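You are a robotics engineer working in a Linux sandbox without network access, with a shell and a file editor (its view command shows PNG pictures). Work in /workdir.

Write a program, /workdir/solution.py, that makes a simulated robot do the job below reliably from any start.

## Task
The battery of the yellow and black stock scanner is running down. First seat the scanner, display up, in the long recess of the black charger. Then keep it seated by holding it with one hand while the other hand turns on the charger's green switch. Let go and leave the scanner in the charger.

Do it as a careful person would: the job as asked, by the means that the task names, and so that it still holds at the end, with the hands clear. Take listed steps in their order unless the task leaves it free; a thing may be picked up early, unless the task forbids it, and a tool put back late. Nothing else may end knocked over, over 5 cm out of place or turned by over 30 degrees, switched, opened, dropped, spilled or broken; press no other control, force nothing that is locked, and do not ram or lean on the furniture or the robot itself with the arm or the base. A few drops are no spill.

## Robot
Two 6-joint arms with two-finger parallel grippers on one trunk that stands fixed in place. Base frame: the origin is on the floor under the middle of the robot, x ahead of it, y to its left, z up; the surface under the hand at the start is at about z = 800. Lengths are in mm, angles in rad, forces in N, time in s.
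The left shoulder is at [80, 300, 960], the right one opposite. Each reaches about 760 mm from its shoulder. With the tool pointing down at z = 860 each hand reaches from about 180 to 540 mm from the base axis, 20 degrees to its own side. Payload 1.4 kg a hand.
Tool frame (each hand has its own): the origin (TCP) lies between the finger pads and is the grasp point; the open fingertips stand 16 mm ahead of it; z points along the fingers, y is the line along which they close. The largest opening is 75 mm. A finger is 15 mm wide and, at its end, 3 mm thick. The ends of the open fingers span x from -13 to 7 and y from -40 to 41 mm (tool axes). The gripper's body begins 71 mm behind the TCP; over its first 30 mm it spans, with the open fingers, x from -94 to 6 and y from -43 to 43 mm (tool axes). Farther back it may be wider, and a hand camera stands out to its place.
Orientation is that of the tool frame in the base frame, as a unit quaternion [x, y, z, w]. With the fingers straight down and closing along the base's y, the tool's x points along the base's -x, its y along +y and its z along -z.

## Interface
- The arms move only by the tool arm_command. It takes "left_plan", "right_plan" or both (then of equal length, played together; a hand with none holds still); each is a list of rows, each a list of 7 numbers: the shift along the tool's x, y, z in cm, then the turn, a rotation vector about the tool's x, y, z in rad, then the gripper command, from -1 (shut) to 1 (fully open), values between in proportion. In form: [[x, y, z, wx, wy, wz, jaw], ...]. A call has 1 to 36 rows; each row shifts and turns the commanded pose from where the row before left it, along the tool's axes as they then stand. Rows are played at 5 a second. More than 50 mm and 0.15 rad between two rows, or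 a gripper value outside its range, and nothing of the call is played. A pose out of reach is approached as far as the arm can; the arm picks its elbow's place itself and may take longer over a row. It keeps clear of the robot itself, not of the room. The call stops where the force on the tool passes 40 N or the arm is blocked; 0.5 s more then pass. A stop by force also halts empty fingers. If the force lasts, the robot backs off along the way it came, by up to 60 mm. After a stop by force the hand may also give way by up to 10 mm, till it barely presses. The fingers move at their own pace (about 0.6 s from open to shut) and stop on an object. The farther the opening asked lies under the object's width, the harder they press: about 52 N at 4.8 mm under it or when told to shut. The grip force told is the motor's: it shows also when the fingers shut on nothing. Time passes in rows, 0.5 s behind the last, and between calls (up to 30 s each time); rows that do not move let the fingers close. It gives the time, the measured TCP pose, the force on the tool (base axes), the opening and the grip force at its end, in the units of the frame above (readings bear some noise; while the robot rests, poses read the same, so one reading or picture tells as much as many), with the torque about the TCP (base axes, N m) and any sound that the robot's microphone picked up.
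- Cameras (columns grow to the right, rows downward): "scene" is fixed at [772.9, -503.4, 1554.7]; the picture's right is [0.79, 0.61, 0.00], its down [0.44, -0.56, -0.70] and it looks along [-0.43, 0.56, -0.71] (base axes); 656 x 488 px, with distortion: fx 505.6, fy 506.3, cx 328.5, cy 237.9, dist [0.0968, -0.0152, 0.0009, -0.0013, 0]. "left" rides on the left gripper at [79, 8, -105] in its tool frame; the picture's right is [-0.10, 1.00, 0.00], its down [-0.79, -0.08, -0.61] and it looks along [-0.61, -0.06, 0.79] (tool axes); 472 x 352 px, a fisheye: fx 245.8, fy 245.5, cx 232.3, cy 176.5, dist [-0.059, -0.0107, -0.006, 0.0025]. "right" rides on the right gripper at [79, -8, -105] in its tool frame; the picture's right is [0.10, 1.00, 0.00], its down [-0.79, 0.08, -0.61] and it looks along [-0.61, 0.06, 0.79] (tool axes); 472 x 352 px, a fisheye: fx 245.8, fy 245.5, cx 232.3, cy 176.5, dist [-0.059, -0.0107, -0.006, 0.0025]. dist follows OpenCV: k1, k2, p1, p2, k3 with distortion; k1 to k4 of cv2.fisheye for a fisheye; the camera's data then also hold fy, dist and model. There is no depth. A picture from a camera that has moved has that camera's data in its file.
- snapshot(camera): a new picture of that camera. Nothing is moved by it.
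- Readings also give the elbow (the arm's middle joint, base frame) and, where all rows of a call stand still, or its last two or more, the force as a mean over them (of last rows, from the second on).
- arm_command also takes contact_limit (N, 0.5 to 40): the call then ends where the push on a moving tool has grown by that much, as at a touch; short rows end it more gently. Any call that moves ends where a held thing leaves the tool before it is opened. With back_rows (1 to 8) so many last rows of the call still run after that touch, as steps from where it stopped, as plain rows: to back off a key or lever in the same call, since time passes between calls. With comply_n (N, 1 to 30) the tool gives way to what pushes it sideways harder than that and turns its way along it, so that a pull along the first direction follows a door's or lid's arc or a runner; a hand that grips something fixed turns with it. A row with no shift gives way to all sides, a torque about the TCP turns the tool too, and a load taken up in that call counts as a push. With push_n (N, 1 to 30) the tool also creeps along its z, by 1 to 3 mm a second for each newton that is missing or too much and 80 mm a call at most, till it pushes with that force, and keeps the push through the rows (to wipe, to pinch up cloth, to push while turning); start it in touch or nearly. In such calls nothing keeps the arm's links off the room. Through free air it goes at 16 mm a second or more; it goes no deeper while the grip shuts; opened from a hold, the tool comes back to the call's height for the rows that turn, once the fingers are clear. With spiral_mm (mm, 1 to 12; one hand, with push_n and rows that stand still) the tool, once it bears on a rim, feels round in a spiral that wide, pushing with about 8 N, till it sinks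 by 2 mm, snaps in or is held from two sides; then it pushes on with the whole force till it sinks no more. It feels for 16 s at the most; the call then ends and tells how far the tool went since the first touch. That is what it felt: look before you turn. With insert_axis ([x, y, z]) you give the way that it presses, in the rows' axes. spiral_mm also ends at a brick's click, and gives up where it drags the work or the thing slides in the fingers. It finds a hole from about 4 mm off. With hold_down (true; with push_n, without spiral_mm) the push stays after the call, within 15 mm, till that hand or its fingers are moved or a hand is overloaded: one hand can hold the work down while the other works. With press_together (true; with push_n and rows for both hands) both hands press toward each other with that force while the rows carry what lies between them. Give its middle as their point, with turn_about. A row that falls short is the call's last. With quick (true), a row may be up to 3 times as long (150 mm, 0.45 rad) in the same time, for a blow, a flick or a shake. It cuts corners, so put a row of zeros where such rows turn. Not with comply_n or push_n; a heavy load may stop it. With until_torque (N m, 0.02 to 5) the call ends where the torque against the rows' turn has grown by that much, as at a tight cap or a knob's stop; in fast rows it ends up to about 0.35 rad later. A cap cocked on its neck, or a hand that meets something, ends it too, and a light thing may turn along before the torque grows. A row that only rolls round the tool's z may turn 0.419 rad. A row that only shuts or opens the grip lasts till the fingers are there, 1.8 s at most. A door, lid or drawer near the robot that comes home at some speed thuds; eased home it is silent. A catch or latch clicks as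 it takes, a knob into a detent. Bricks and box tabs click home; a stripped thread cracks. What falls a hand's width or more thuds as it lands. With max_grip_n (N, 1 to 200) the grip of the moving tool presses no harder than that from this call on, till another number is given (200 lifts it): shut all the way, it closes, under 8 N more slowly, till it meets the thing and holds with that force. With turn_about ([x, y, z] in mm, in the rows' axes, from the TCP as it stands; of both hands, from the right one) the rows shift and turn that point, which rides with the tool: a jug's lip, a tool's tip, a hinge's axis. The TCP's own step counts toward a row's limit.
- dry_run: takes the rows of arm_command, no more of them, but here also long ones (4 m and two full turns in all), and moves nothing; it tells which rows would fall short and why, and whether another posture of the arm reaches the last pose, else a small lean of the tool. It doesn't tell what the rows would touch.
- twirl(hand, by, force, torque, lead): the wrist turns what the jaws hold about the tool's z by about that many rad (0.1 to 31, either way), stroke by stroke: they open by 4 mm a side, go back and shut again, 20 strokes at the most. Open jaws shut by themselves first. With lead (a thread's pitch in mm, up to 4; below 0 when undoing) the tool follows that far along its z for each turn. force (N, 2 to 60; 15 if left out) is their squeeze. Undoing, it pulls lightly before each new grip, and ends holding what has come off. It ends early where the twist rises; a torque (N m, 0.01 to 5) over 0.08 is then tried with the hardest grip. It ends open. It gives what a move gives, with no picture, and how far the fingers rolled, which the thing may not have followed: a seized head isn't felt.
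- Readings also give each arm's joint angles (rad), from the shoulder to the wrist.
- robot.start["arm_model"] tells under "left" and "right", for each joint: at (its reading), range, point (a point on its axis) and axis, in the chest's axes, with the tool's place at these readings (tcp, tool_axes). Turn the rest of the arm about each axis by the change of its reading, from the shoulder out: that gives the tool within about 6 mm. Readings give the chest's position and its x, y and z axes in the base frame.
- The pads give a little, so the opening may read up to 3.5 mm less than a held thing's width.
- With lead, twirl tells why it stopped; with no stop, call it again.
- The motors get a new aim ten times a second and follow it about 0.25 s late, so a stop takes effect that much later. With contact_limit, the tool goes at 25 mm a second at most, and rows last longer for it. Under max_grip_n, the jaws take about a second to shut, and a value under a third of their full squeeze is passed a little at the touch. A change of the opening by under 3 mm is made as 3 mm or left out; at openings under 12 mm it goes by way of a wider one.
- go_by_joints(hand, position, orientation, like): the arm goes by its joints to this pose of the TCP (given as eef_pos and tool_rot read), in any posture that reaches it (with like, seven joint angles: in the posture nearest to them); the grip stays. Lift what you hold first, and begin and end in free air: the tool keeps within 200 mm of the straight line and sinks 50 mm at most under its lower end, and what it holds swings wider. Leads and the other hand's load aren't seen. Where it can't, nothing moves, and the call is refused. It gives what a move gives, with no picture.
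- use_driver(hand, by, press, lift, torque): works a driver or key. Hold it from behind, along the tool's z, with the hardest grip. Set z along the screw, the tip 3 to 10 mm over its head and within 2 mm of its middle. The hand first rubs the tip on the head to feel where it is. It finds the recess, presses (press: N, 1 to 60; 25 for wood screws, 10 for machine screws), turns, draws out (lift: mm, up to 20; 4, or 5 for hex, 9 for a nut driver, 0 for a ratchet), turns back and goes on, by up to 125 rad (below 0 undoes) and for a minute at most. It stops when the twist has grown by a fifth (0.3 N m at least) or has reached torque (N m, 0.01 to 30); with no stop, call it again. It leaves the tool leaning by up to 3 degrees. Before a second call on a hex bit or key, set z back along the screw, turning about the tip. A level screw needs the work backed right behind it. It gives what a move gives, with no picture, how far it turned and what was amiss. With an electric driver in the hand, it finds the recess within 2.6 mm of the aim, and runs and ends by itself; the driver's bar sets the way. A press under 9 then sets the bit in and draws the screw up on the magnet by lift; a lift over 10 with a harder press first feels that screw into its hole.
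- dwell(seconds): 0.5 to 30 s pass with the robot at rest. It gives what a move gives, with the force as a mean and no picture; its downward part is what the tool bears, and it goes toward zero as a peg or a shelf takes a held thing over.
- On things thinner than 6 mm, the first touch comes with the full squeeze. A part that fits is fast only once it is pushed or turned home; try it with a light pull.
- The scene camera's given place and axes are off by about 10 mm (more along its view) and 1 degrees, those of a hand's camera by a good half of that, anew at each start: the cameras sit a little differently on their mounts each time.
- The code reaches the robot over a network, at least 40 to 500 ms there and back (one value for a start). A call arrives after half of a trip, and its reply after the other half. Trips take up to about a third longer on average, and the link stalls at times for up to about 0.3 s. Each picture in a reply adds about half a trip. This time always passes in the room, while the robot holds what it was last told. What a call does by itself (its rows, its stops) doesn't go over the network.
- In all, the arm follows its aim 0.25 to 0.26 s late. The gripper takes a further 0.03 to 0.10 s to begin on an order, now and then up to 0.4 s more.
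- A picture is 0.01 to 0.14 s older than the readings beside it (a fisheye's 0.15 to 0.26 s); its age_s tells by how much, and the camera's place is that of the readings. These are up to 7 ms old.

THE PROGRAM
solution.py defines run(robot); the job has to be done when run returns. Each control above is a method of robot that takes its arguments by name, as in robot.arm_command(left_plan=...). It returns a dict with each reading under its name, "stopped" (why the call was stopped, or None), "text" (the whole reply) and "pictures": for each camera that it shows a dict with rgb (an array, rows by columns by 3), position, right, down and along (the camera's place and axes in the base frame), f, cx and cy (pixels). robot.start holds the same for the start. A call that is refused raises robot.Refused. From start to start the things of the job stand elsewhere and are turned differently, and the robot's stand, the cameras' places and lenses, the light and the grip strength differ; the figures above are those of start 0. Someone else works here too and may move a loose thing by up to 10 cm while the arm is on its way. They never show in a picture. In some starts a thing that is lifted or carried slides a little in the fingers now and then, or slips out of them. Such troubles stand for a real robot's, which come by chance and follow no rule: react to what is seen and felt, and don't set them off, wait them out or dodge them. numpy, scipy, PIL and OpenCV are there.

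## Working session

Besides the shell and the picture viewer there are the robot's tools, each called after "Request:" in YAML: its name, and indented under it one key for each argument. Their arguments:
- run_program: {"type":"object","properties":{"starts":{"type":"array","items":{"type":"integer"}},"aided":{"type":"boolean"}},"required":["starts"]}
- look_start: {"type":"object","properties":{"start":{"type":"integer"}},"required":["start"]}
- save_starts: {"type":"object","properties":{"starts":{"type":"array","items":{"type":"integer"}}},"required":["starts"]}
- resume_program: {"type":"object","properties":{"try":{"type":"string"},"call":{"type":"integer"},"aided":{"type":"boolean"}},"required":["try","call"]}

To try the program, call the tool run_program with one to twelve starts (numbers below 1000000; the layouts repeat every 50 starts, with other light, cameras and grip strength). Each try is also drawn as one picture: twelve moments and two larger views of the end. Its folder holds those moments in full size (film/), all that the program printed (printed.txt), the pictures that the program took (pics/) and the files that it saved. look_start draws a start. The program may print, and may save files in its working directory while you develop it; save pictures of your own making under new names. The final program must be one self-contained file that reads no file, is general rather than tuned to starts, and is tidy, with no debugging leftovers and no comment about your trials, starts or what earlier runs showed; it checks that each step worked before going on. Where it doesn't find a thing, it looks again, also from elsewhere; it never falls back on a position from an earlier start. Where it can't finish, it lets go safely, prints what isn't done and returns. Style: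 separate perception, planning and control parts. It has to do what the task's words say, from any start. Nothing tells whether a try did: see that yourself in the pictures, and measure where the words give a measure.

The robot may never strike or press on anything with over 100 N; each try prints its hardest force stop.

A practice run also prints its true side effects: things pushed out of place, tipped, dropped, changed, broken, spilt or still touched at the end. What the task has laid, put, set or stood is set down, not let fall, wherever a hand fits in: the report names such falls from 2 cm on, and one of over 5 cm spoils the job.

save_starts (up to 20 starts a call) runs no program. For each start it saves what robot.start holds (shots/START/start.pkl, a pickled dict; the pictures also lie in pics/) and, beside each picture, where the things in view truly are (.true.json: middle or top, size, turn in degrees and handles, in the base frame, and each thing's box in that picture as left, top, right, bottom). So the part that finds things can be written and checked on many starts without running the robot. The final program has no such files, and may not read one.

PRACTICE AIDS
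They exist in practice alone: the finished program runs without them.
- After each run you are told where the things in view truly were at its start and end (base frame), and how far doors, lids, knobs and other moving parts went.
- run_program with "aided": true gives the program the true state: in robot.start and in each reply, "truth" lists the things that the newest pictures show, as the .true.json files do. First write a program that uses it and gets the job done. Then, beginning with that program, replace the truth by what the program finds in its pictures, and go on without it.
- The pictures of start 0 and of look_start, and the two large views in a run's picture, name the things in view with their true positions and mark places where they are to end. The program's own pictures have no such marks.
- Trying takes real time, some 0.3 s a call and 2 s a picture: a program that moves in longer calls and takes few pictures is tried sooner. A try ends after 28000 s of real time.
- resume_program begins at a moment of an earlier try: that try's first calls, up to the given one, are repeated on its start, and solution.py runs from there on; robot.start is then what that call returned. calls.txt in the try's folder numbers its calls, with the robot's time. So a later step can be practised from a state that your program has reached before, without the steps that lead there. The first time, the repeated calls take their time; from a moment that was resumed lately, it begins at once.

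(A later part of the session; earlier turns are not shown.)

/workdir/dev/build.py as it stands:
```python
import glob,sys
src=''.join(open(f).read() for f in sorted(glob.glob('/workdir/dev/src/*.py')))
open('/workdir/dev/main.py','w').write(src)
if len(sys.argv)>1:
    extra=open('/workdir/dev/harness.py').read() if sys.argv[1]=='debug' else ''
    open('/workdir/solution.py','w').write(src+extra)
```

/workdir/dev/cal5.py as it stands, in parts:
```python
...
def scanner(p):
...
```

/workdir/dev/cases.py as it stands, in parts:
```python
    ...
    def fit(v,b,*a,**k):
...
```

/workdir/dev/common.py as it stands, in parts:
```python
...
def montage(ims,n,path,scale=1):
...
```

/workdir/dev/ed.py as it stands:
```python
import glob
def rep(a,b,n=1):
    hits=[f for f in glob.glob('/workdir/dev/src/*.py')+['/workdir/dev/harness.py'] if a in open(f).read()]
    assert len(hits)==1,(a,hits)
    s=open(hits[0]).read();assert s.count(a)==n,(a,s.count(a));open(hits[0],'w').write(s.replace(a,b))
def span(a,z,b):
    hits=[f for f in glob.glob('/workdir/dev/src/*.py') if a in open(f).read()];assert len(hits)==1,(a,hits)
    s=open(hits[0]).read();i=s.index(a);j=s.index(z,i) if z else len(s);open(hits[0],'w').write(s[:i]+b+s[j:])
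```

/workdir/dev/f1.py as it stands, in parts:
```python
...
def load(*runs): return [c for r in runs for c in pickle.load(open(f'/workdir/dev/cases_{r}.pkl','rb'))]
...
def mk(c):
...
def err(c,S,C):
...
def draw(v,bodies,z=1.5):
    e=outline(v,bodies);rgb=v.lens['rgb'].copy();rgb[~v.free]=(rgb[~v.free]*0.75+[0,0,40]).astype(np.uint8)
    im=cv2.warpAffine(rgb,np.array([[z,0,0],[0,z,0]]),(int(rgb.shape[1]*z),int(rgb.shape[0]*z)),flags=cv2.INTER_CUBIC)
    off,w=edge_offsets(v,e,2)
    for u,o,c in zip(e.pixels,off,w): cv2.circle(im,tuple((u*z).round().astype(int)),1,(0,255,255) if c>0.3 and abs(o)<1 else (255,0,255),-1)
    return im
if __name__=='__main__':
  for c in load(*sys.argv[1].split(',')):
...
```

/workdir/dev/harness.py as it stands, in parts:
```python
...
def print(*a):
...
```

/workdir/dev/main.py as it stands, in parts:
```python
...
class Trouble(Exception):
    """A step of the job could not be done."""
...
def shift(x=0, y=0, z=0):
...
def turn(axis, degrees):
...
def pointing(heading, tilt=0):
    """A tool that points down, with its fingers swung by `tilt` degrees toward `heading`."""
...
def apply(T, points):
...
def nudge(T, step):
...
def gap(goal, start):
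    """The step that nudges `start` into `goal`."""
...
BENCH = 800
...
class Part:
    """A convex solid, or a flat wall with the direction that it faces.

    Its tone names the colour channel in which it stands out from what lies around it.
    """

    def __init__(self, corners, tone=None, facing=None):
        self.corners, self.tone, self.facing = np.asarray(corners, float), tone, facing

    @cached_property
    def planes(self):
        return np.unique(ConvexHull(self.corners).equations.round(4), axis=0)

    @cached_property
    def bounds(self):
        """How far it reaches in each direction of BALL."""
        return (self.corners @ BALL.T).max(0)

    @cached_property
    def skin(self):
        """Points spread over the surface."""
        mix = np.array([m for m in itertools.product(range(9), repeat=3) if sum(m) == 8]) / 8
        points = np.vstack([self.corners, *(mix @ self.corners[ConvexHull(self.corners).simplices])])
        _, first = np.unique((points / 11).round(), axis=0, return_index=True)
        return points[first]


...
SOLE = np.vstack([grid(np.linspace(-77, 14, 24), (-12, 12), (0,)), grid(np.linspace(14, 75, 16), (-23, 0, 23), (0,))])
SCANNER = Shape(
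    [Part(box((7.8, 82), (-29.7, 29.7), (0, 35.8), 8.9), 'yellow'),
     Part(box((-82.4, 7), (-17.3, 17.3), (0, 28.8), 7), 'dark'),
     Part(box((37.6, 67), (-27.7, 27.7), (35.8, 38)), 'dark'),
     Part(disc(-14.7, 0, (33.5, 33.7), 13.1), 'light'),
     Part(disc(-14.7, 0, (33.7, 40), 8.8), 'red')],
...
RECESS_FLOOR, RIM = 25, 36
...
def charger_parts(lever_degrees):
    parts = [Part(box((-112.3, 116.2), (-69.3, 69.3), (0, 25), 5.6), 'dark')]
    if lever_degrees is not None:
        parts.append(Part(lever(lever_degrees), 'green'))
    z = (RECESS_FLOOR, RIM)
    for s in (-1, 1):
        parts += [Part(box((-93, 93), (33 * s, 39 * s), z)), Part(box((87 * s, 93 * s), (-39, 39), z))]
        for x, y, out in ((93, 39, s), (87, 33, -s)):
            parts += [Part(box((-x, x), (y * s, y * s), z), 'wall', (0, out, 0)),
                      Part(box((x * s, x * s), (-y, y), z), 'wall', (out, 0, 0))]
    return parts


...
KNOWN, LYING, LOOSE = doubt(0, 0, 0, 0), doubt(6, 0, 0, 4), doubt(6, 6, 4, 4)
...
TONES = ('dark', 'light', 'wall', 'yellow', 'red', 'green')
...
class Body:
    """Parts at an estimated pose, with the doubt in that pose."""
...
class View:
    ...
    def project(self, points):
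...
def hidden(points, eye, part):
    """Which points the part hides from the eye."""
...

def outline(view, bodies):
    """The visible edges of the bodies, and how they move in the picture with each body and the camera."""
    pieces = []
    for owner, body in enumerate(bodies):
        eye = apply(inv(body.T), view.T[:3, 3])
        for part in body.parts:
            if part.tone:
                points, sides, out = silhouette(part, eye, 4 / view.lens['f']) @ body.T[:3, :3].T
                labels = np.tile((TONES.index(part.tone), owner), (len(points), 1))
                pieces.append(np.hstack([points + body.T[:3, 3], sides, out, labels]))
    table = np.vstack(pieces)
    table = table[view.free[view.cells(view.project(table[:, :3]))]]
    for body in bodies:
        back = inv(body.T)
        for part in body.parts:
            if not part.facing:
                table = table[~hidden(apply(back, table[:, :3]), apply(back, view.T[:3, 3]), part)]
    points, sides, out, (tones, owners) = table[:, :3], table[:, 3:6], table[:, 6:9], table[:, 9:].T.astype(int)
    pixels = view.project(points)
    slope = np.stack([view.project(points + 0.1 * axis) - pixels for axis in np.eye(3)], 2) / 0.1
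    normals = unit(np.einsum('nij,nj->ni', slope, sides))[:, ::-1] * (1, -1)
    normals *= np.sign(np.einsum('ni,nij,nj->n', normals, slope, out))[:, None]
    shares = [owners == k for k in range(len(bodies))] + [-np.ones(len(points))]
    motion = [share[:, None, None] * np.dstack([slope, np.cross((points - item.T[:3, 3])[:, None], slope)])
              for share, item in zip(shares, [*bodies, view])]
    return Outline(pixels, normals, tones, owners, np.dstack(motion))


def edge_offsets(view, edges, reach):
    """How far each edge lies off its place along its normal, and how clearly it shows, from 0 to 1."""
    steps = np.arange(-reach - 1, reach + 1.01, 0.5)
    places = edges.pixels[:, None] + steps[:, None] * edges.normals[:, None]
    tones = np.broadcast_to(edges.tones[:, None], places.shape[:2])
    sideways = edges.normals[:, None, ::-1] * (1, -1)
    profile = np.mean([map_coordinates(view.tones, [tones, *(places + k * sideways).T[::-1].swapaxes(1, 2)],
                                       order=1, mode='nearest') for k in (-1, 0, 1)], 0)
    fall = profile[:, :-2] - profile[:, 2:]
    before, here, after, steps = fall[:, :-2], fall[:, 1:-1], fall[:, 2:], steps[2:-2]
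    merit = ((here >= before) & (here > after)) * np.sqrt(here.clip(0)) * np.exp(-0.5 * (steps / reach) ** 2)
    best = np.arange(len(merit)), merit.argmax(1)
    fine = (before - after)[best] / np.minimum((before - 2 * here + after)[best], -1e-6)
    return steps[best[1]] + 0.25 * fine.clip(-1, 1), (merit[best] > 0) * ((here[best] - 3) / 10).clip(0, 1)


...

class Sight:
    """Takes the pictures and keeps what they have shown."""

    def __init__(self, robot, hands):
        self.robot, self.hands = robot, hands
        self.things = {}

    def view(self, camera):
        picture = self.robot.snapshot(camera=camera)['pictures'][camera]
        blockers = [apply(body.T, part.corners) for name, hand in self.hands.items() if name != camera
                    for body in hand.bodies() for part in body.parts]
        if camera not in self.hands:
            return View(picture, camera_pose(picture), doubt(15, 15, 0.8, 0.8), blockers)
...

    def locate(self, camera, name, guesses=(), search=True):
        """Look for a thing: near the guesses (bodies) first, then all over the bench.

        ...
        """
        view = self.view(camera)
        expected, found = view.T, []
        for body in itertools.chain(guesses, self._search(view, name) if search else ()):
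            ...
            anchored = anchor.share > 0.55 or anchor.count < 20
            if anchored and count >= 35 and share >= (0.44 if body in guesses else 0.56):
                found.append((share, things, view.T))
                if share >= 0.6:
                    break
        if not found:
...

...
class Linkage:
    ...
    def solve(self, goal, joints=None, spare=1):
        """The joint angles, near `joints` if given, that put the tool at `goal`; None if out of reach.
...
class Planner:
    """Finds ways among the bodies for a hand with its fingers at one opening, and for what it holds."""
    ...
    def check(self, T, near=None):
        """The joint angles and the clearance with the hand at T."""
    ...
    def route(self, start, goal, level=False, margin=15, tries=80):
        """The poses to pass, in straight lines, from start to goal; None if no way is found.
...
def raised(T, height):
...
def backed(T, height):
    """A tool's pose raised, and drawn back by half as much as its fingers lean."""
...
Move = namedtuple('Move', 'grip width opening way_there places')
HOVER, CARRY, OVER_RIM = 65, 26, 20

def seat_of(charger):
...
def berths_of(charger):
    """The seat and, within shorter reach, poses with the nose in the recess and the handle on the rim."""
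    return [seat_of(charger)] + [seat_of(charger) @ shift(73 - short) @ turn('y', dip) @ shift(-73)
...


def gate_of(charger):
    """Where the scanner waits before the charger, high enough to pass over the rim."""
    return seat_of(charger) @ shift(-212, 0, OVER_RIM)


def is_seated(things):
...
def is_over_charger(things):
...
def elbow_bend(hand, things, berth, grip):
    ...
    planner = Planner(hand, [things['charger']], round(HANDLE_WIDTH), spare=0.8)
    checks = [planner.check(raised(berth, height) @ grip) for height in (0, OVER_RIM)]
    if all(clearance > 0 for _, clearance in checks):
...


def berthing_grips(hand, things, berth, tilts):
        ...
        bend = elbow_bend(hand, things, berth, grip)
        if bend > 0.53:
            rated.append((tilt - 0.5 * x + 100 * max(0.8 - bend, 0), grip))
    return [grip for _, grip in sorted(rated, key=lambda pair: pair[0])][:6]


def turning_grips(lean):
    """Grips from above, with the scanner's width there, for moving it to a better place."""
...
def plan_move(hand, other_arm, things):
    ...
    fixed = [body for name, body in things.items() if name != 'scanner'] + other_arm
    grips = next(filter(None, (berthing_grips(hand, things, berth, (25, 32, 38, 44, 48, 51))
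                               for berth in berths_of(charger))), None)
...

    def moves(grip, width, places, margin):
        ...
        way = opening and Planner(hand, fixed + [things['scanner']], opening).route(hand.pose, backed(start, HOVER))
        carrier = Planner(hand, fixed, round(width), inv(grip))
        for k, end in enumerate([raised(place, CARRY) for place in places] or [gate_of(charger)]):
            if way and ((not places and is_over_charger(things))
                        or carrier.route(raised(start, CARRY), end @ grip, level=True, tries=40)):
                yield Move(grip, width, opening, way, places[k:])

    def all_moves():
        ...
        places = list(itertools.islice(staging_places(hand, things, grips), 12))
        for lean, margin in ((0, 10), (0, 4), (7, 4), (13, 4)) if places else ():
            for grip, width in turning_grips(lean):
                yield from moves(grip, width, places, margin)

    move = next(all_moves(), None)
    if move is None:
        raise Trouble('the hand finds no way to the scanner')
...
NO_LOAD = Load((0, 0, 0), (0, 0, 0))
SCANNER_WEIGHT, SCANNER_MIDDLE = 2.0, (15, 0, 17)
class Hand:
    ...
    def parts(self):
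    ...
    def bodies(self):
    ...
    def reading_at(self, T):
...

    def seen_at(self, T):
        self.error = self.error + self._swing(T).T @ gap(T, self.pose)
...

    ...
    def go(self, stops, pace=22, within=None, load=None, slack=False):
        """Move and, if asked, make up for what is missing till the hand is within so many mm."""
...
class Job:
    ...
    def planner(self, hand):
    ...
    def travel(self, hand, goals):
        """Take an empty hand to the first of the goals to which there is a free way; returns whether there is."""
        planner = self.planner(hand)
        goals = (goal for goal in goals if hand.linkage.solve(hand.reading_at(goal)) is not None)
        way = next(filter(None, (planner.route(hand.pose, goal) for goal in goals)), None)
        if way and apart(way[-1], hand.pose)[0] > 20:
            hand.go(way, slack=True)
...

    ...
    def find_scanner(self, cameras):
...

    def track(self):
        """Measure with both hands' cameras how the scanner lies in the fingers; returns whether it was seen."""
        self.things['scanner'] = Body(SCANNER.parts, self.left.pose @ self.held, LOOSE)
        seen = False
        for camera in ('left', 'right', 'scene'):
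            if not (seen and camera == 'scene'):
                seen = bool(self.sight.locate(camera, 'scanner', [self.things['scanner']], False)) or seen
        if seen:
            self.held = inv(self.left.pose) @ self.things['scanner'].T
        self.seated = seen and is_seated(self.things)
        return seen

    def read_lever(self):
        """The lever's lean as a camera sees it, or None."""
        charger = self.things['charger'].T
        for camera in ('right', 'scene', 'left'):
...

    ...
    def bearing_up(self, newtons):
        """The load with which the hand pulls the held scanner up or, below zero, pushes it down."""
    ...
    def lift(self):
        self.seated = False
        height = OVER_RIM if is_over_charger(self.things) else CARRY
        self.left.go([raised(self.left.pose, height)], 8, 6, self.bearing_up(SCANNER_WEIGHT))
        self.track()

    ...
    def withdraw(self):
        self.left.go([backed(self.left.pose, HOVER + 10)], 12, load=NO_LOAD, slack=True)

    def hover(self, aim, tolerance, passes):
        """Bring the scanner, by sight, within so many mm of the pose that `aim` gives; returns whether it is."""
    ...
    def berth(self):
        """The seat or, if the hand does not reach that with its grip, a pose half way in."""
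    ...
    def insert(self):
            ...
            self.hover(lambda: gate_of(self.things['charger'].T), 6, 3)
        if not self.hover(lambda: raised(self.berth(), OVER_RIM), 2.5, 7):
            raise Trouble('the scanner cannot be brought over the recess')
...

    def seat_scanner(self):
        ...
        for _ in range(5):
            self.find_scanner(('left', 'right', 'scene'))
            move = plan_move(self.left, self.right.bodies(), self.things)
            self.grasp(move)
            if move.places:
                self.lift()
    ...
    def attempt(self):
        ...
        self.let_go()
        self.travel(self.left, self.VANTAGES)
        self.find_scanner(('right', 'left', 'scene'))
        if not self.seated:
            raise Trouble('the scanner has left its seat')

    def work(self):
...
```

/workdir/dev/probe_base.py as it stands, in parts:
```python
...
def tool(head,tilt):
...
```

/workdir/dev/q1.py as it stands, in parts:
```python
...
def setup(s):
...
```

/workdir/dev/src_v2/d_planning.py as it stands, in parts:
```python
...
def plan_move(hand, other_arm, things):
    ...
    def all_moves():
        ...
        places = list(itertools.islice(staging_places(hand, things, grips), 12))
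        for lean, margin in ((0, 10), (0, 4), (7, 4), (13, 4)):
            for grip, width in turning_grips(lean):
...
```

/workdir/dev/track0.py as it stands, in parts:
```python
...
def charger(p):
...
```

```bash
cd /workdir/dev && cat cases.py f2.py; python3 - <<'P'
import cv2,numpy as np,glob
d='/workdir/runs/010_start2/'
o=[]
for n,c,box in (('089','right',(200,120,560,360)),('060','right',(200,120,560,360)),('063','left',(150,100,600,400)),('056','left',(150,100,600,400))):
    f=glob.glob(d+f'**/fit_{n}_{c}.jpg',recursive=True)[0];im=cv2.imread(f)
    o.append(im)
cv2.imwrite('/workdir/view/a.png',np.vstack([np.hstack(o[:2]),np.hstack(o[2:])]))
P
```

```text
"""Replay logged runs with their own solution.py and dump the inputs of every fit."""
import sys,glob,pickle,importlib.util,numpy as np,os
def dump(d):
    src=open(d+'/solution.py').read().split('# ---------------------------------------------------------------- development harness')[0]
    g={};exec(compile(src,'s','exec'),g)
    log=pickle.load(open(d+'/log.pkl','rb'));state={'n':0,'truth':{}}
    class End(BaseException): pass
    class R:
        start=log[0][2]
        class Refused(Exception): pass
        def __getattr__(s,name):
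            def call(**k):
                state['n']+=1
                if state['n']>=len(log) or log[state['n']][0]!=name: raise End
                r=log[state['n']][2]
                for t in r.get('truth') or []: state['truth'][t['name']]=t
                return r
            return call
    cases=[];fit0=g['fit'];loc0=g['Sight'].locate;cur={}
    def loc(s,camera,name,*a,**k):
        cur.update(camera=camera,name=name,first=True,sight=s);return loc0(s,camera,name,*a,**k)
    def fit(v,b,*a,**k):
        if cur.get('first'):
            cur['first']=False;s=cur['sight']
            names=['scanner' if x.parts is g['SCANNER'].parts else 'gauge' if x.parts is g['GAUGE'].parts else 'charger' for x in b]
            h=s.hands['left']
            cases.append(dict(run=os.path.basename(d),n=state['n'],camera=cur['camera'],name=cur['name'],pic=v.lens,free=v.free,T=v.T.copy(),spread=v.spread,
                bodies=[(m,x.T.copy(),x.spread) for m,x in zip(names,b)],truth=dict(state['truth']),left=h.pose,mount=h.mount,opening=h.opening,held=h.readings['left_grasp_force']>40))
        return fit0(v,b,*a,**k)
    g['fit']=fit;g['Sight'].locate=loc;g['print']=lambda *a:None
    try: g['run'](R())
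    except End: print('diverged at',state['n'])
    pickle.dump(cases,open(f'/workdir/dev/cases_{os.path.basename(d)}.pkl','wb'));print(d,len(cases),state['n'],len(log))
for a in sys.argv[1:]: dump('/workdir/runs/'+a)
from f1 import *
ims=[]
for a in sys.argv[1:]:
    r,n=a.split(':');c=[c for c in load(r) if c['n']==int(n)][0]
    v,b=mk(c);m=fit(v,b);im=draw(v,b,2.6);u=v.project(apply(b[-1].T,[(-30,0,15)]))[0]*2.6
    x=int(np.clip(u[0]-380,0,im.shape[1]-760));y=int(np.clip(u[1]-280,0,im.shape[0]-480))
    im=(255*(im[y:y+480,x:x+760]/255)**0.7).astype(np.uint8);ims.append(label(im,a+' '+' '.join(f'{k.count}/{k.share:.2f}' for k in m)))
montage(ims,2,'/workdir/view/a.png',1)
```

View /workdir/view/a.png

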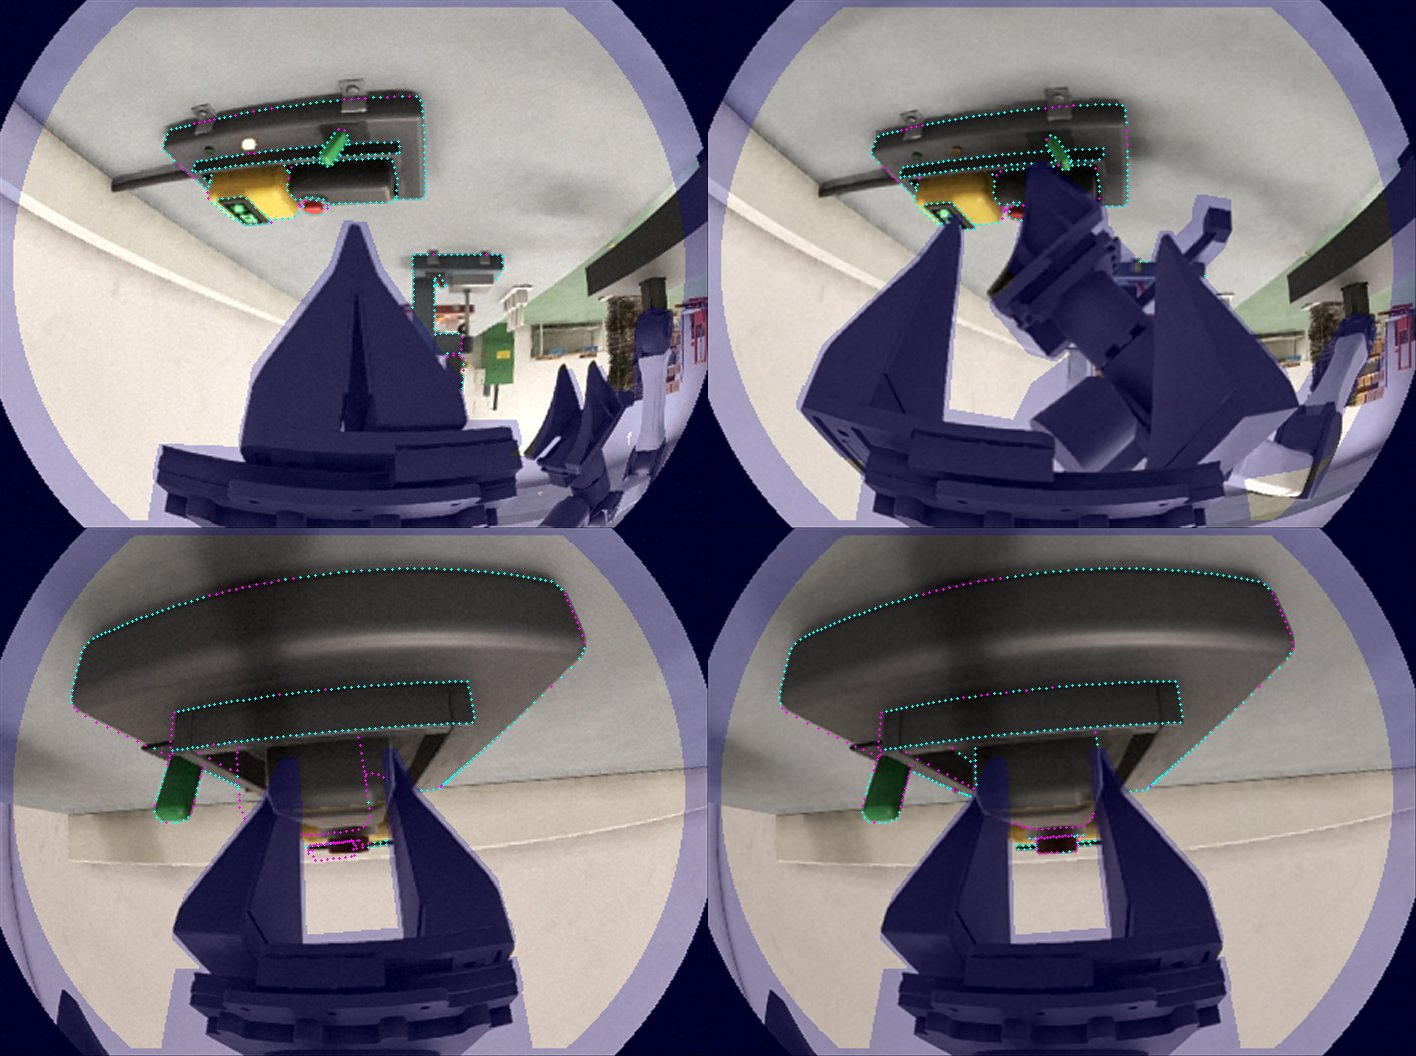

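```bash
cd /workdir/dev && python3 cases.py 010_start2 && cat > f3.py <<'P'
from f1 import *
ims=[]
for a in sys.argv[1:]:
    r,n=a.split(':');c=[c for c in load(r) if c['n']==int(n)][0]
    v,b=mk(c);m=fit(v,b);z=5
    print(err(c,b[-1].T,b[0].T).round(1),c['truth']['stock scanner'])
    for k in range(2):
        if k:
            q=c['truth']['stock scanner'];t=np.array(c['truth']['scanner cradle']['top'])-[0,0,25]
            b[-1].T=b[0].T@shift(*(np.array(q['centre'])-t-[0,0,18]))
        im=draw(v,b,z);u=v.project(apply(b[0].T,[(0,0,40)]))[0]*z
        x=int(np.clip(u[0]-450,0,im.shape[1]-900));y=int(np.clip(u[1]-220,0,im.shape[0]-400))
        ims.append((255*(im[y:y+400,x:x+900]/255)**0.6).astype(np.uint8)[::-1,::-1])
montage(ims,2,'/workdir/view/a.png',1)
P
sed -i 's/cv2.circle(im,tuple((u\*z).round().astype(int)),1,/cv2.circle(im,tuple((u*z).round().astype(int)),1+(z>3),/' f1.py; python3 f3.py 010_start2:89 010_start2:60
```

```text
/workdir/runs/010_start2 37 114 115
[-2.8 -8.5  3.9] {'name': 'stock scanner', 'centre': [636.0, 1.0, 843.0], 'size': [60.0, 165.0, 36.0], 'yaw': -90.0, 'tilt': 0, 'foot_top_z': [825.0, 861.0]}Traceback (most recent call last):
  File "/workdir/dev/f3.py", line 11, in <module>
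    im=draw(v,b,z);u=v.project(apply(b[0].T,[(0,0,40)]))[0]*z
  File "/workdir/dev/f1.py", line 14, in draw
    im=cv2.warpAffine(rgb,np.array([[z,0,0],[0,z,0]]),(int(rgb.shape[1]*z),int(rgb.shape[0]*z)),flags=cv2.INTER_CUBIC)
cv2.error: OpenCV(4.12.0) /io/opencv/modules/imgproc/src/imgwarp.cpp:2729: error: (-215:Assertion failed) (M0.type() == CV_32F || M0.type() == CV_64F) && M0.rows == 2 && M0.cols == 3 in function 'warpAffine'
```

View /workdir/view/a.png

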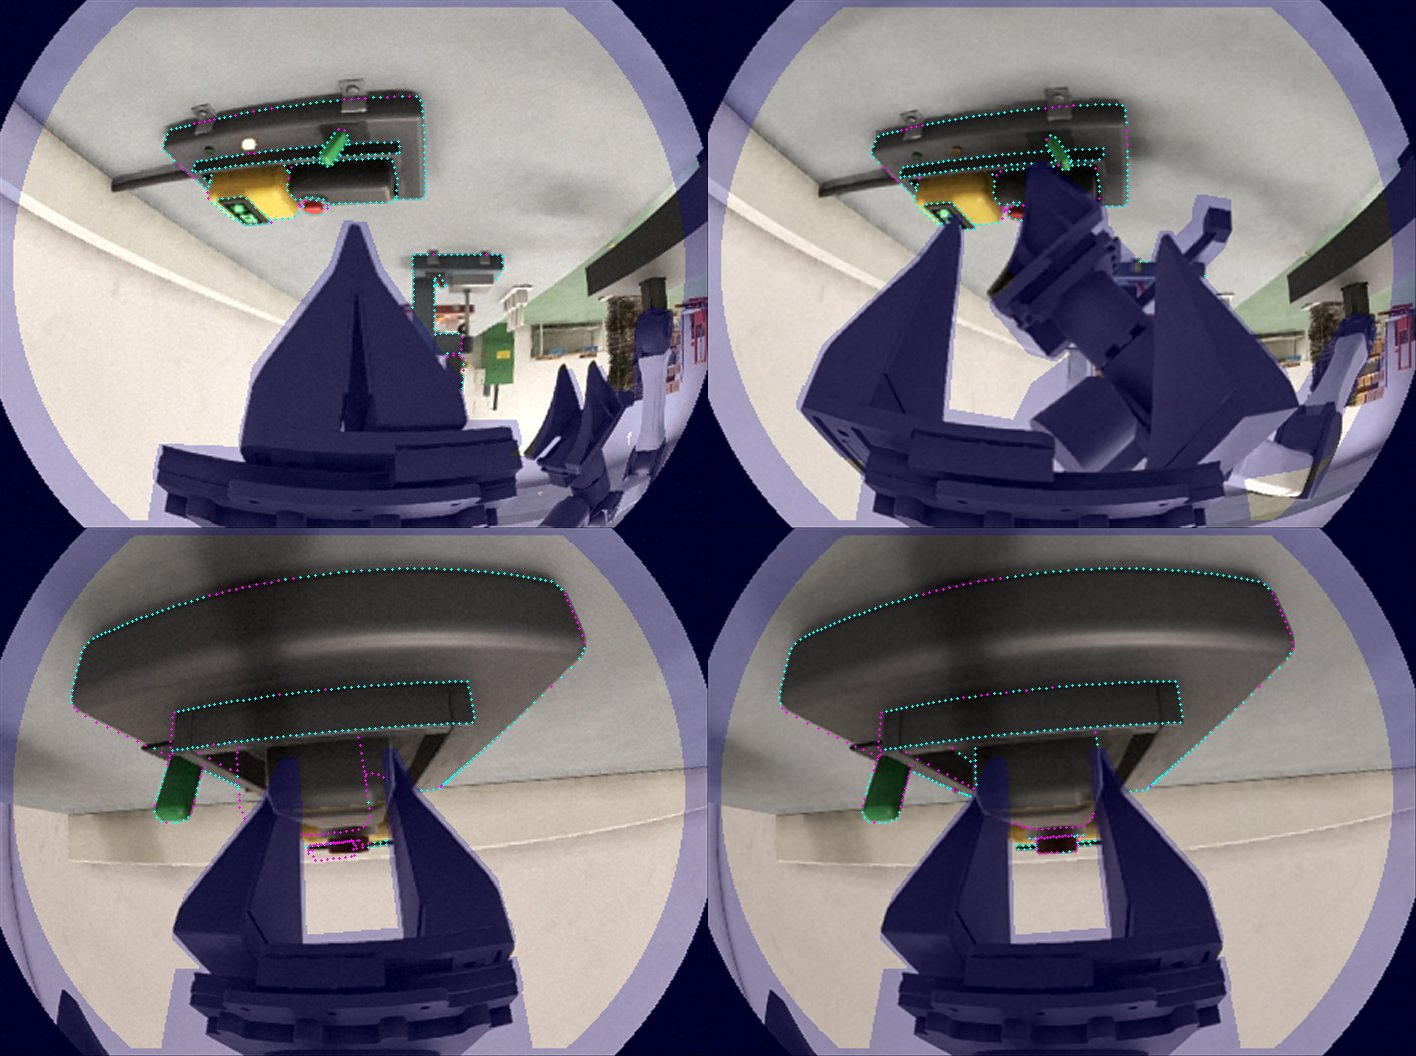

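```bash
cd /workdir/dev && sed -i 's/z=5$/z=5./' f3.py && python3 f3.py 010_start2:89 010_start2:60 && python3 -c "
import cv2;i=cv2.imread('/workdir/view/a.png');cv2.imwrite('/workdir/view/a.png',cv2.resize(i,None,fx=.8,fy=.8,interpolation=cv2.INTER_AREA))"
```

```text
[-2.8 -8.5  3.9] {'name': 'stock scanner', 'centre': [636.0, 1.0, 843.0], 'size': [60.0, 165.0, 36.0], 'yaw': -90.0, 'tilt': 0, 'foot_top_z': [825.0, 861.0]}
[-3.2 -6.8  2.6] {'name': 'stock scanner', 'centre': [637.0, 1.0, 843.0], 'size': [60.0, 165.0, 36.0], 'yaw': -90.0, 'tilt': 0, 'foot_top_z': [825.0, 861.0]}
```

View /workdir/view/a.png

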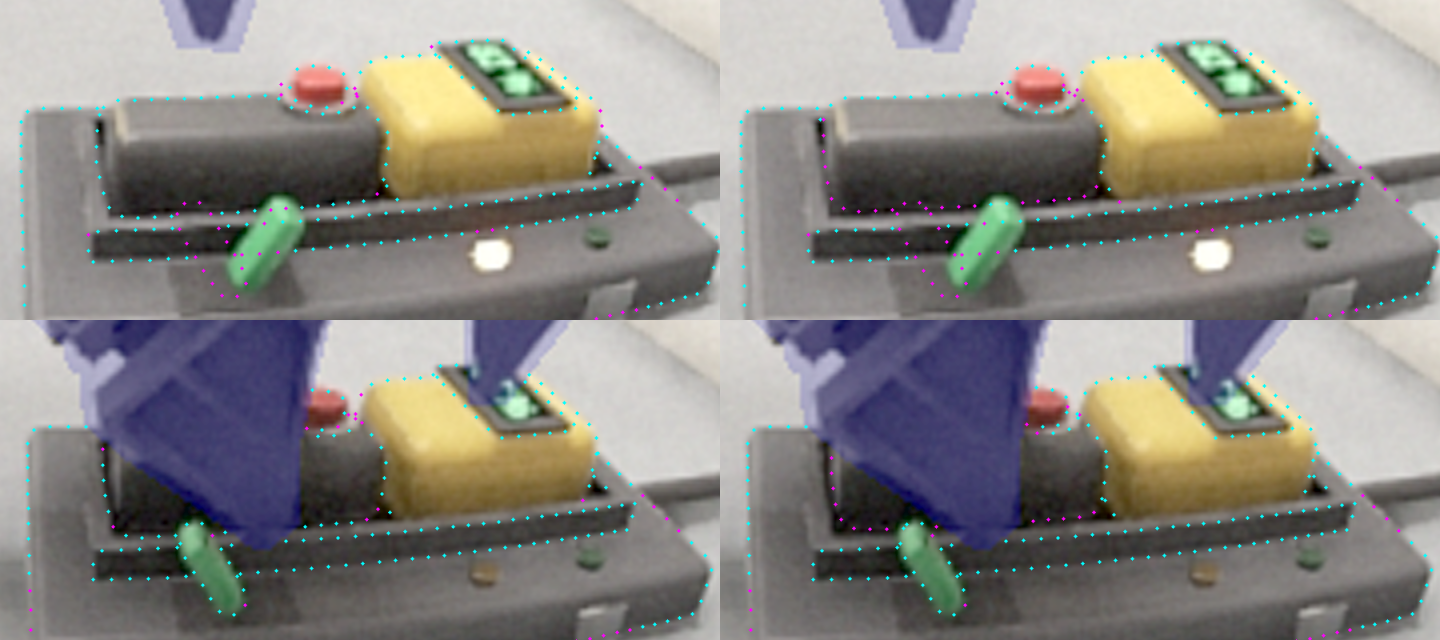

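```bash
cd /workdir/dev && cat > f4.py <<'P'
from f1 import *
import main
from multiprocessing import Pool
o0=main.outline
src=open('main.py').read();s=src[src.index('def outline('):src.index('def edge_offsets')]
REC=Part(box((-93,93),(-39,39),(25,26)))
def variant(mode):
    add=''
    if mode in 'AB':
        add=f'''    for owner, body in enumerate(bodies):
        if body.parts is not SCANNER.parts and len(body.parts)>10:
            back=inv(body.T);p=apply(back,table[:,:3]);e=apply(back,view.T[:3,3])
            table=table[~((table[:,9]==0)&(table[:,10]!=owner)&hidden(p,3*p-2*e,{"body.parts[0]" if mode=="A" else "REC"}))]
'''
    main.REC=REC
    exec(s.replace("    points, sides, out, (tones",add+"    points, sides, out, (tones"),main.__dict__)
def job(a):
    c,mode=a;variant(mode);v,b=mk(c);b[-1].spread=LOOSE;m=main.fit(v,b);R=inv(b[0].T)@b[-1].T
    return np.r_[err(c,b[-1].T,b[0].T),m[-1].count,m[-1].share,np.degrees(norm(gap(R,np.eye(4))[3:5]))-c['truth']['stock scanner']['tilt']]
if __name__=='__main__':
    C=[c for c in load('009_start2','009_start7','010_start2','008_start34') if c['name']=='scanner' and c['bodies'][-1][0]=='scanner' and 'stock scanner' in c['truth'] and 'scanner cradle' in c['truth']]
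    C=[c for c in C if norm(np.array(c['truth']['stock scanner']['centre'][:2])-c['truth']['scanner cradle']['top'][:2])<25 and c['truth']['stock scanner']['tilt']<20]
    def grp(c):
        q=c['truth']['stock scanner'];return c['camera'],'held' if c['held'] else 'free','up' if q['centre'][2]>853 else 'rim' if q['tilt']>5 else 'seat'
    G={}
    for c in C: G.setdefault(grp(c),[]).append(c)
    with Pool(2) as P:
        for g in sorted(G):
            cs=G[g][::max(1,len(G[g])//12)]
            for mode in sys.argv[1]:
                E=np.array(P.map(job,[(c,mode) for c in cs]))
                print(*g,len(cs),mode,'med',np.median(E,0).round(2),'maxdev',np.abs(E[:,[0,1,2,5]]).max(0).round(1),'min',E[:,3:5].min(0).round(2))
P
time python3 f4.py NAB
```

```text
left free rim 12 N med [ 2.50e+00 -2.60e-01 -5.90e-01  1.01e+02  6.00e-01 -1.00e-01] maxdev [4.5 0.9 1.7 0.8] min [65.    0.41]
left free rim 12 A med [ 1.6e+00 -3.5e-01 -1.0e-02  7.6e+01  8.0e-01  9.0e-02] maxdev [3.  0.9 0.8 0.7] min [48.    0.47]
left free rim 12 B med [ 1.58e+00 -3.30e-01 -7.00e-02  7.60e+01  7.70e-01  6.00e-02] maxdev [3.  0.9 0.9 0.7] min [55.    0.47]
left free seat 4 N med [ 3.31  0.08 -0.69 73.    0.61  0.82] maxdev [5.5 1.3 2.3 2.5] min [39.    0.47]
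left free seat 4 A med [ 1.45e+00  3.80e-01 -2.00e-02  6.40e+01  7.70e-01  6.30e-01] maxdev [2.4 0.5 1.3 0.8] min [34.    0.66]
left free seat 4 B med [ 1.45e+00  3.80e-01 -1.00e-02  6.40e+01  7.20e-01  5.70e-01] maxdev [2.4 0.9 1.5 0.8] min [34.    0.65]
left held seat 2 N med [-3.05 -1.07  4.26 37.    0.4   1.22] maxdev [6.8 2.6 7.8 2.2] min [35.    0.33]
left held seat 2 A med [-2.5  -1.37  4.32 22.5   0.31  0.68] maxdev [3.8 5.  7.9 1.2] min [19.    0.23]
left held seat 2 B med [-3.78 -3.2   5.55 25.5   0.32  0.62] maxdev [ 5.9  7.6 10.4  1. ] min [21.    0.23]
left held up 2 N med [ 1.37e+00  7.00e-01  3.70e-01  5.30e+01  5.00e-01 -4.00e-02] maxdev [1.7 1.  0.7 0.4] min [52.    0.49]
left held up 2 A med [-0.67  1.6   0.57 28.5   0.39  0.1 ] maxdev [0.8 2.3 0.7 0.4] min [26.    0.36]
left held up 2 B med [ 0.38  1.15 -0.4  27.5   0.34  0.5 ] maxdev [1.5 1.4 1.5 0.7] min [19.    0.23]
right free rim 18 N med [ 2.94  2.75 -1.67 51.5   0.64 -1.18] maxdev [4.3 7.8 4.6 2.8] min [45.    0.53]
right free rim 18 A med [ 2.07  3.35 -1.36 51.    0.85 -0.63] maxdev [3.9 5.9 3.  1.7] min [41.   0.8]
right free rim 18 B med [ 2.05  3.74 -1.43 53.    0.83 -0.68] maxdev [3.3 6.1 3.1 1.5] min [42.    0.77]
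right free seat 6 N med [-2.6  -6.36  2.09 69.    0.85  1.01] maxdev [3.2 8.5 3.9 1.2] min [41.    0.79]
right free seat 6 A med [ 1.4   1.81 -1.33 47.5   0.92  0.75] maxdev [2.7 5.5 2.8 1.4] min [30.    0.88]
right free seat 6 B med [ 1.4   1.83 -1.3  60.5   0.92  0.67] maxdev [2.  4.2 2.  1.3] min [36.    0.88]
right held rim 1 N med [-0.24 -0.73  1.05 43.    0.61  0.99] maxdev [0.2 0.7 1.  1. ] min [43.    0.61]
right held rim 1 A med [ 0.37 -1.69  1.47 39.    0.81  0.91] maxdev [0.4 1.7 1.5 0.9] min [39.    0.81]
right held rim 1 B med [ 0.43 -0.04  1.35 38.    0.72  0.99] maxdev [0.4 0.  1.3 1. ] min [38.    0.72]
right held seat 4 N med [-1.57 -3.3   0.95 56.5   0.81  0.68] maxdev [3.9 7.9 3.5 1.7] min [45.    0.79]
right held seat 4 A med [ 1.27  1.87 -1.26 36.5   0.89  0.59] maxdev [2.8 4.7 3.  1.7] min [34.    0.84]
right held seat 4 B med [ 1.06  1.39 -1.02 42.5   0.86  0.43] maxdev [2.6 4.3 2.9 1.8] min [40.    0.82]
right held up 14 N med [ 1.44  2.8  -1.71 59.5   0.79 -0.28] maxdev [2.7 5.1 3.1 1.4] min [50.    0.67]
right held up 14 A med [ 1.17  2.52 -1.49 52.5   0.87 -0.28] maxdev [2.6 4.5 2.9 1.2] min [41.   0.8]
right held up 14 B med [ 1.16  2.78 -1.56 54.    0.86 -0.25] maxdev [2.7 4.9 3.1 1.4] min [42.    0.68]
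real	1m25.060s
user	2m33.929s
sys	0m4.832s
```

```bash
cd /workdir/dev && cat > q3.py <<'P'
from q1 import *
for s in (10,0,7):
    j=setup(s);L=j.left;C=j.things['charger'].T;print('charger',C[:2,3])
    for pe in (3,0,-3,-6):
        L.error=np.r_[0,0,0,np.radians([0,pe,0])]
        P=Planner(L,[j.things['charger']],35,spare=0);P2=Planner(L,[j.things['charger']],47,spare=0)
        def f(B,x,t,z=21):
            q,c=P.check(B@shift(x,0,z)@pointing(0,t));q2,_=P.check(raised(B,20)@shift(x,0,z)@pointing(0,t))
            return '   -   ' if q is None or q2 is None else f'{min(q[2],q2[2]):.2f}/{c:<2.0f}'
        o='seat '+' '.join(f(seat_of(C),-62,t) for t in (51,55,59,63,67,71))
        for short,dip in ((45,5.5),(70,7),(90,8)): o+=f' |{short} '+f(seat_of(C)@shift(73-short)@turn('y',dip)@shift(-73),-62,51)
        print(pe,o)
j=setup(10);L=j.left;P=Planner(L,[],64,spare=0)
print([(t,round(P.check(shift(400,100,821)@pointing(0,t))[1])) for t in (44,48,51,54,57,60)])
P
python3 q3.py
```

```text
charger [688. -50.]
3 seat 0.55/5  0.78/6  0.93/7  1.05/6  1.14/-4 1.22/-14 |45 0.75/8  |70 0.90/25 |90 1.01/40
0 seat    -    0.59/6  0.80/7  0.95/6  1.06/-4 1.15/-14 |45 0.51/8  |70 0.74/25 |90 0.87/40
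-3 seat    -       -    0.63/7  0.83/6  0.97/-4 1.08/-14 |45    -    |70 0.48/25 |90 0.70/40
-6 seat    -       -       -    0.68/6  0.86/-4 0.99/-14 |45    -    |70    -    |90 0.37/40
charger [ 638. -100.]
3 seat 0.60/5  0.80/6  0.94/7  1.05/6  1.14/-4 1.22/-14 |45 0.74/8  |70 0.87/25 |90 0.96/40
0 seat    -    0.62/6  0.82/7  0.96/6  1.07/-4 1.15/-14 |45 0.49/8  |70 0.70/25 |90 0.81/40
-3 seat    -       -    0.65/7  0.84/6  0.97/-4 1.08/-14 |45    -    |70 0.39/25 |90 0.61/40
-6 seat    -       -    0.28/7  0.69/6  0.86/-4 0.99/-14 |45    -    |70    -    |90    -   
charger [688.   0.]
3 seat 0.99/5  1.12/6  1.22/7  1.31/6  1.39/-4 1.45/-14 |45 1.11/8  |70 1.21/25 |90 1.30/40
0 seat 0.87/5  1.02/6  1.14/7  1.24/6  1.32/-4 1.40/-14 |45 0.99/8  |70 1.11/25 |90 1.20/40
-3 seat 0.69/5  0.90/6  1.04/7  1.16/6  1.26/-4 1.34/-14 |45 0.85/8  |70 0.99/25 |90 1.09/40
-6 seat 0.38/5  0.73/6  0.93/7  1.07/6  1.18/-4 1.27/-14 |45 0.66/8  |70 0.84/25 |90 0.96/40
[(44, 5), (48, 5), (51, 5), (54, 6), (57, -3), (60, -11)]
```

```bash
cd /workdir/dev && cat > /tmp/e2.py <<'P'
import sys;sys.path.insert(0,'/workdir/dev')
from ed import *
rep('''    Its tone names the colour channel in which it stands out from what lies around it.
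    """

    def __init__(self, corners, tone=None, facing=None):
        self.corners, self.tone, self.facing = np.asarray(corners, float), tone, facing
''','''    Its tone names the colour channel in which it stands out from what lies around it. Dark things
    do not stand out before a shady part.
    """

    def __init__(self, corners, tone=None, facing=None, shady=False):
        self.corners, self.tone, self.facing, self.shady = np.asarray(corners, float), tone, facing, shady
''')
rep('''    parts = [Part(box((-112.3, 116.2), (-69.3, 69.3), (0, 25), 5.6), 'dark')]
''','''    parts = [Part(box((-112.3, 116.2), (-69.3, 69.3), (0, 25), 5.6), 'dark'),
             Part(box((-93, 93), (-39, 39), (24, RECESS_FLOOR)), shady=True)]
''')
span("    for body in bodies:\n        back = inv(body.T)","    points, sides, out, (tones",'''    for owner, body in enumerate(bodies):
        eye = apply(inv(body.T), view.T[:3, 3])
        for part in body.parts:
            points = apply(inv(body.T), table[:, :3])
            lost = np.zeros(len(points), bool) if part.facing else hidden(points, eye, part)
            if part.shady:
                dark_other = (table[:, 9] == TONES.index('dark')) & (table[:, 10] != owner)
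                lost |= dark_other & hidden(points, 3 * points - 2 * eye, part)
            table = table[~lost]
''')
rep('''    def view(self, camera):
        picture = self.robot.snapshot(camera=camera)['pictures'][camera]
        blockers = [apply(body.T, part.corners) for name, hand in self.hands.items() if name != camera
                    for body in hand.bodies() for part in body.parts]
''','''    def view(self, camera, masked=()):
        picture = self.robot.snapshot(camera=camera)['pictures'][camera]
        blockers = [apply(body.T, part.corners) for name, hand in self.hands.items() if name != camera
                    for body in hand.bodies() for part in body.parts]
        blockers += [apply(body.T, part.skin) for body in masked for part in body.parts]
''')
rep("def locate(self, camera, name, guesses=(), search=True):","def locate(self, camera, name, guesses=(), search=True, masked=()):")
rep("        view = self.view(camera)\n        expected","        view = self.view(camera, masked)\n        expected")
rep("            if anchored and count >= 35 and share >= (0.44 if body in guesses else 0.56):","            if anchored and ((count >= 35 and share >= 0.6) or (body in guesses and count >= 28 and share >= 0.48)):")
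rep("                if share >= 0.6:\n","                if share >= 0.65:\n")
# planning
span('''    """The seat and, within shorter reach''','''def gate_of''','''    """The seat and, within shorter reach, poses on the rim with only the nose over the recess."""
    return [seat_of(charger)] + [charger @ shift(-short, 0, RIM) for short in (50, 70, 85)]


''')
rep("checks = [planner.check(raised(berth, height) @ grip) for height in (0, OVER_RIM)]","checks = [planner.check(T @ grip) for T in (berth, over(berth))]")
rep('''def gate_of(charger):
    """Where the scanner waits before the charger, high enough to pass over the rim."""
    return seat_of(charger) @ shift(-212, 0, OVER_RIM)
''','''def over(T):
    """A pose of the scanner brought to the height at which it passes over the rim."""
    return raised(T, BENCH + RIM + OVER_RIM - T[2, 3])


def gate_of(charger):
    """Where the scanner waits before the charger."""
    return over(charger @ shift(-212))
''')
rep("HOVER, CARRY, OVER_RIM = 65, 26, 20","HOVER, CARRY, OVER_RIM = 65, 26, 9")
rep("        if bend > 0.53:\n","        if bend > 0.55:\n")
rep("(25, 32, 38, 44, 48, 51))","(25, 32, 38, 44, 48, 51, 53))")
rep('''            if way and ((not places and is_over_charger(things))
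                        or carrier.route(raised(start, CARRY), end @ grip, level=True, tries=40)):
                yield Move(grip, width, opening, way, places[k:])
''','''            if way and ((not places and is_over_charger(things))
                        or carrier.route(raised(start, CARRY), end @ grip, level=True, tries=40)):
                yield Move(grip, width, opening, way, places[k:])
''')
rep('''        carrier = Planner(hand, fixed, round(width), inv(grip))
''','''        carrier = Planner(hand, fixed, round(width), inv(grip))
''')
rep('''            for grip, width in turning_grips(lean):
                yield from moves(grip, width, places, margin)
''','''            for grip, width in turning_grips(lean):
                reachable = [place for place in places if hand.reaches(backed(place @ grip, HOVER))]
                if reachable:
                    yield from moves(grip, width, reachable, margin)
''')
rep("((0, 10), (0, 4), (7, 4), (13, 4)) if places else ():","((0, 10), (0, 4), (7, 4), (13, 4)):")
# control
rep('''    def seen_at(self, T):''','''    def reaches(self, T, spare=1):
        return self.linkage.solve(self.reading_at(T), spare=spare) is not None

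    def seen_at(self, T):''')
rep('''        goals = (goal for goal in goals if hand.linkage.solve(hand.reading_at(goal)) is not None)
        way = next(filter(None, (planner.route(hand.pose, goal) for goal in goals)), None)
''','''        way = next(filter(None, (planner.route(hand.pose, goal) for goal in goals if hand.reaches(goal))), None)
''')
span("    def track(self):","    def read_lever",'''    def track(self):
        """Measure how the scanner lies in the fingers; returns whether it was seen.

        Where the left camera sees the charger, that fixes the pads, and the scanner can only have slid along them.
        """
        guess = Body(SCANNER.parts, self.left.pose @ self.held, LOOSE)
        if self.sight.locate('left', 'charger', [self.things['charger']], False, masked=[guess]):
            guess = between_pads(self.left.pose, self.held)
        self.things['scanner'] = guess
        seen = any(self.sight.locate(camera, 'scanner', [guess], False) for camera in ('right', 'left', 'scene'))
        self.held = inv(self.left.pose) @ self.things['scanner'].T
        self.seated = seen and is_seated(self.things)
        return seen

''')
rep('''class Sight:''','''def between_pads(tool, held):
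    """A guess at the gripped scanner: in the middle between the pads, but free to slide and pivot along them."""
    side = held[:3, 1] * np.sign(held[1, 1])
    centred = shift(y=-held[1, 3]) @ held
    T = tool @ nudge(centred, np.concatenate([np.zeros(3), np.cross(side, (0, 1, 0))]))
    spread = np.kron(np.eye(2), tool[:3, :3]) @ np.diag([6, 0.8, 6, *np.radians((0.8, 4, 0.8))])
    return Body(SCANNER.parts, T, spread)


class Sight:''')
rep('''        height = OVER_RIM if is_over_charger(self.things) else CARRY
        self.left.go([raised(self.left.pose, height)], 8, 6, self.bearing_up(SCANNER_WEIGHT))
''','''        scanner = self.things['scanner'].T
        height = 5 + over(scanner)[2, 3] - apply(scanner, SOLE)[:, 2].min() if is_over_charger(self.things) else CARRY
        self.left.go([raised(self.left.pose, height)], 8, 6, self.bearing_up(SCANNER_WEIGHT))
''')
rep('''        height = 5 + over(scanner)[2, 3] - apply(scanner, SOLE)[:, 2].min() if is_over_charger(self.things) else CARRY
''','''        height = over(scanner)[2, 3] - scanner[2, 3] if is_over_charger(self.things) else CARRY
''')
rep("self.hover(lambda: raised(self.berth(), OVER_RIM), 2.5, 7)","self.hover(lambda: over(self.berth()), 2.5, 7)")
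rep('''        self.left.go([backed(self.left.pose, HOVER + 10)], 12, load=NO_LOAD, slack=True)
''','''        goals = [backed(self.left.pose, height) for height in range(HOVER + 10, 0, -5)]
        goal = next((goal for goal in goals if self.left.reaches(goal, spare=0.6)), self.left.pose)
        self.left.go([goal], 12, load=NO_LOAD, slack=True)
''')
rep('''        self.travel(self.left, self.VANTAGES)
        self.find_scanner(('right', 'left', 'scene'))
        if not self.seated:
            raise Trouble('the scanner has left its seat')
''','''        self.travel(self.left, self.VANTAGES)
        self.find_scanner(('right', 'left', 'scene'))
        if not self.seated:
            raise Trouble('the scanner has left its seat')
''')
rep('''            self.find_scanner(('left', 'right', 'scene'))
            move =''','''            self.find_scanner(('left', 'right', 'scene'))
            if self.seated and self.switched:
                return
            move =''')
P
python3 /tmp/e2.py && python3 build.py debug && python3 q1.py 0 10 14 16 18 23 35 7 | cut -c1-170
```

```text
0 -1 [ 10.  49. 110.] sc [313.0, 248.0, 800.0] [-82.0, grip [-34.0, 0.0, 22.0] [0.0, -0.0, 0.0] op64 way1 goal [-260.0, 50.0, 0.0] [0.0, 0.0, 0.0] 1.7
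10 45 [ 49.  99. 148.] sc [314.0, 61.0, 800.0] [-110.0, grip [-45.0, 0.0, 21.0] [0.0, -51.0, 0.0] op64 way1 goal seat 0.9
14 42 [ 48.  96. 148.] sc [525.0, 102.0, 800.0] [-51.0, grip [-45.0, 0.0, 21.0] [0.0, -51.0, 0.0] op64 way1 goal seat 1.1
16 -1 [ 10.  50. 110.] sc [527.0, 92.0, 800.0] [-100.0, grip [48.0, 0.0, 22.0] [0.0, -35.0, 0.0] op75 way1 goal [-225.0, 0.0, 0.0] [0.0, 0.0, 0.0] 4.1
18 -1 [ 10.  48. 110.] sc [484.0, 143.0, 800.0] [-154.0, grip [-34.0, 0.0, 23.0] [178.0, -18.0, 7.0] op54 way1 goal [-225.0, 50.0, 0.0] [25.0, 0.0, 0.0] 6.8
23 5 [ 16.  54. 148.] sc [590.0, 205.0, 800.0] [108.0, grip [48.0, 0.0, 23.0] [0.0, 0.0, -7.0] op75 way1 goal [-260.0, 0.0, 0.0] [25.0, 0.0, 0.0] 8.4
35 43 [ 49.  98. 148.] sc [579.0, 106.0, 800.0] [60.0, grip [-34.0, 0.0, 25.0] [9.0, -34.0, -16.0] op47 way1 goal [-225.0, 0.0, 0.0] [0.0, 0.0, 0.0] 20.2
7 6 [ 17.  54. 148.] sc [416.0, 150.0, 800.0] [111.0, grip [-34.0, 0.0, 22.0] [180.0, -0.0, 0.0] op64 way1 goal [-225.0, 0.0, 0.0] [25.0, 0.0, 0.0] 1.0
```

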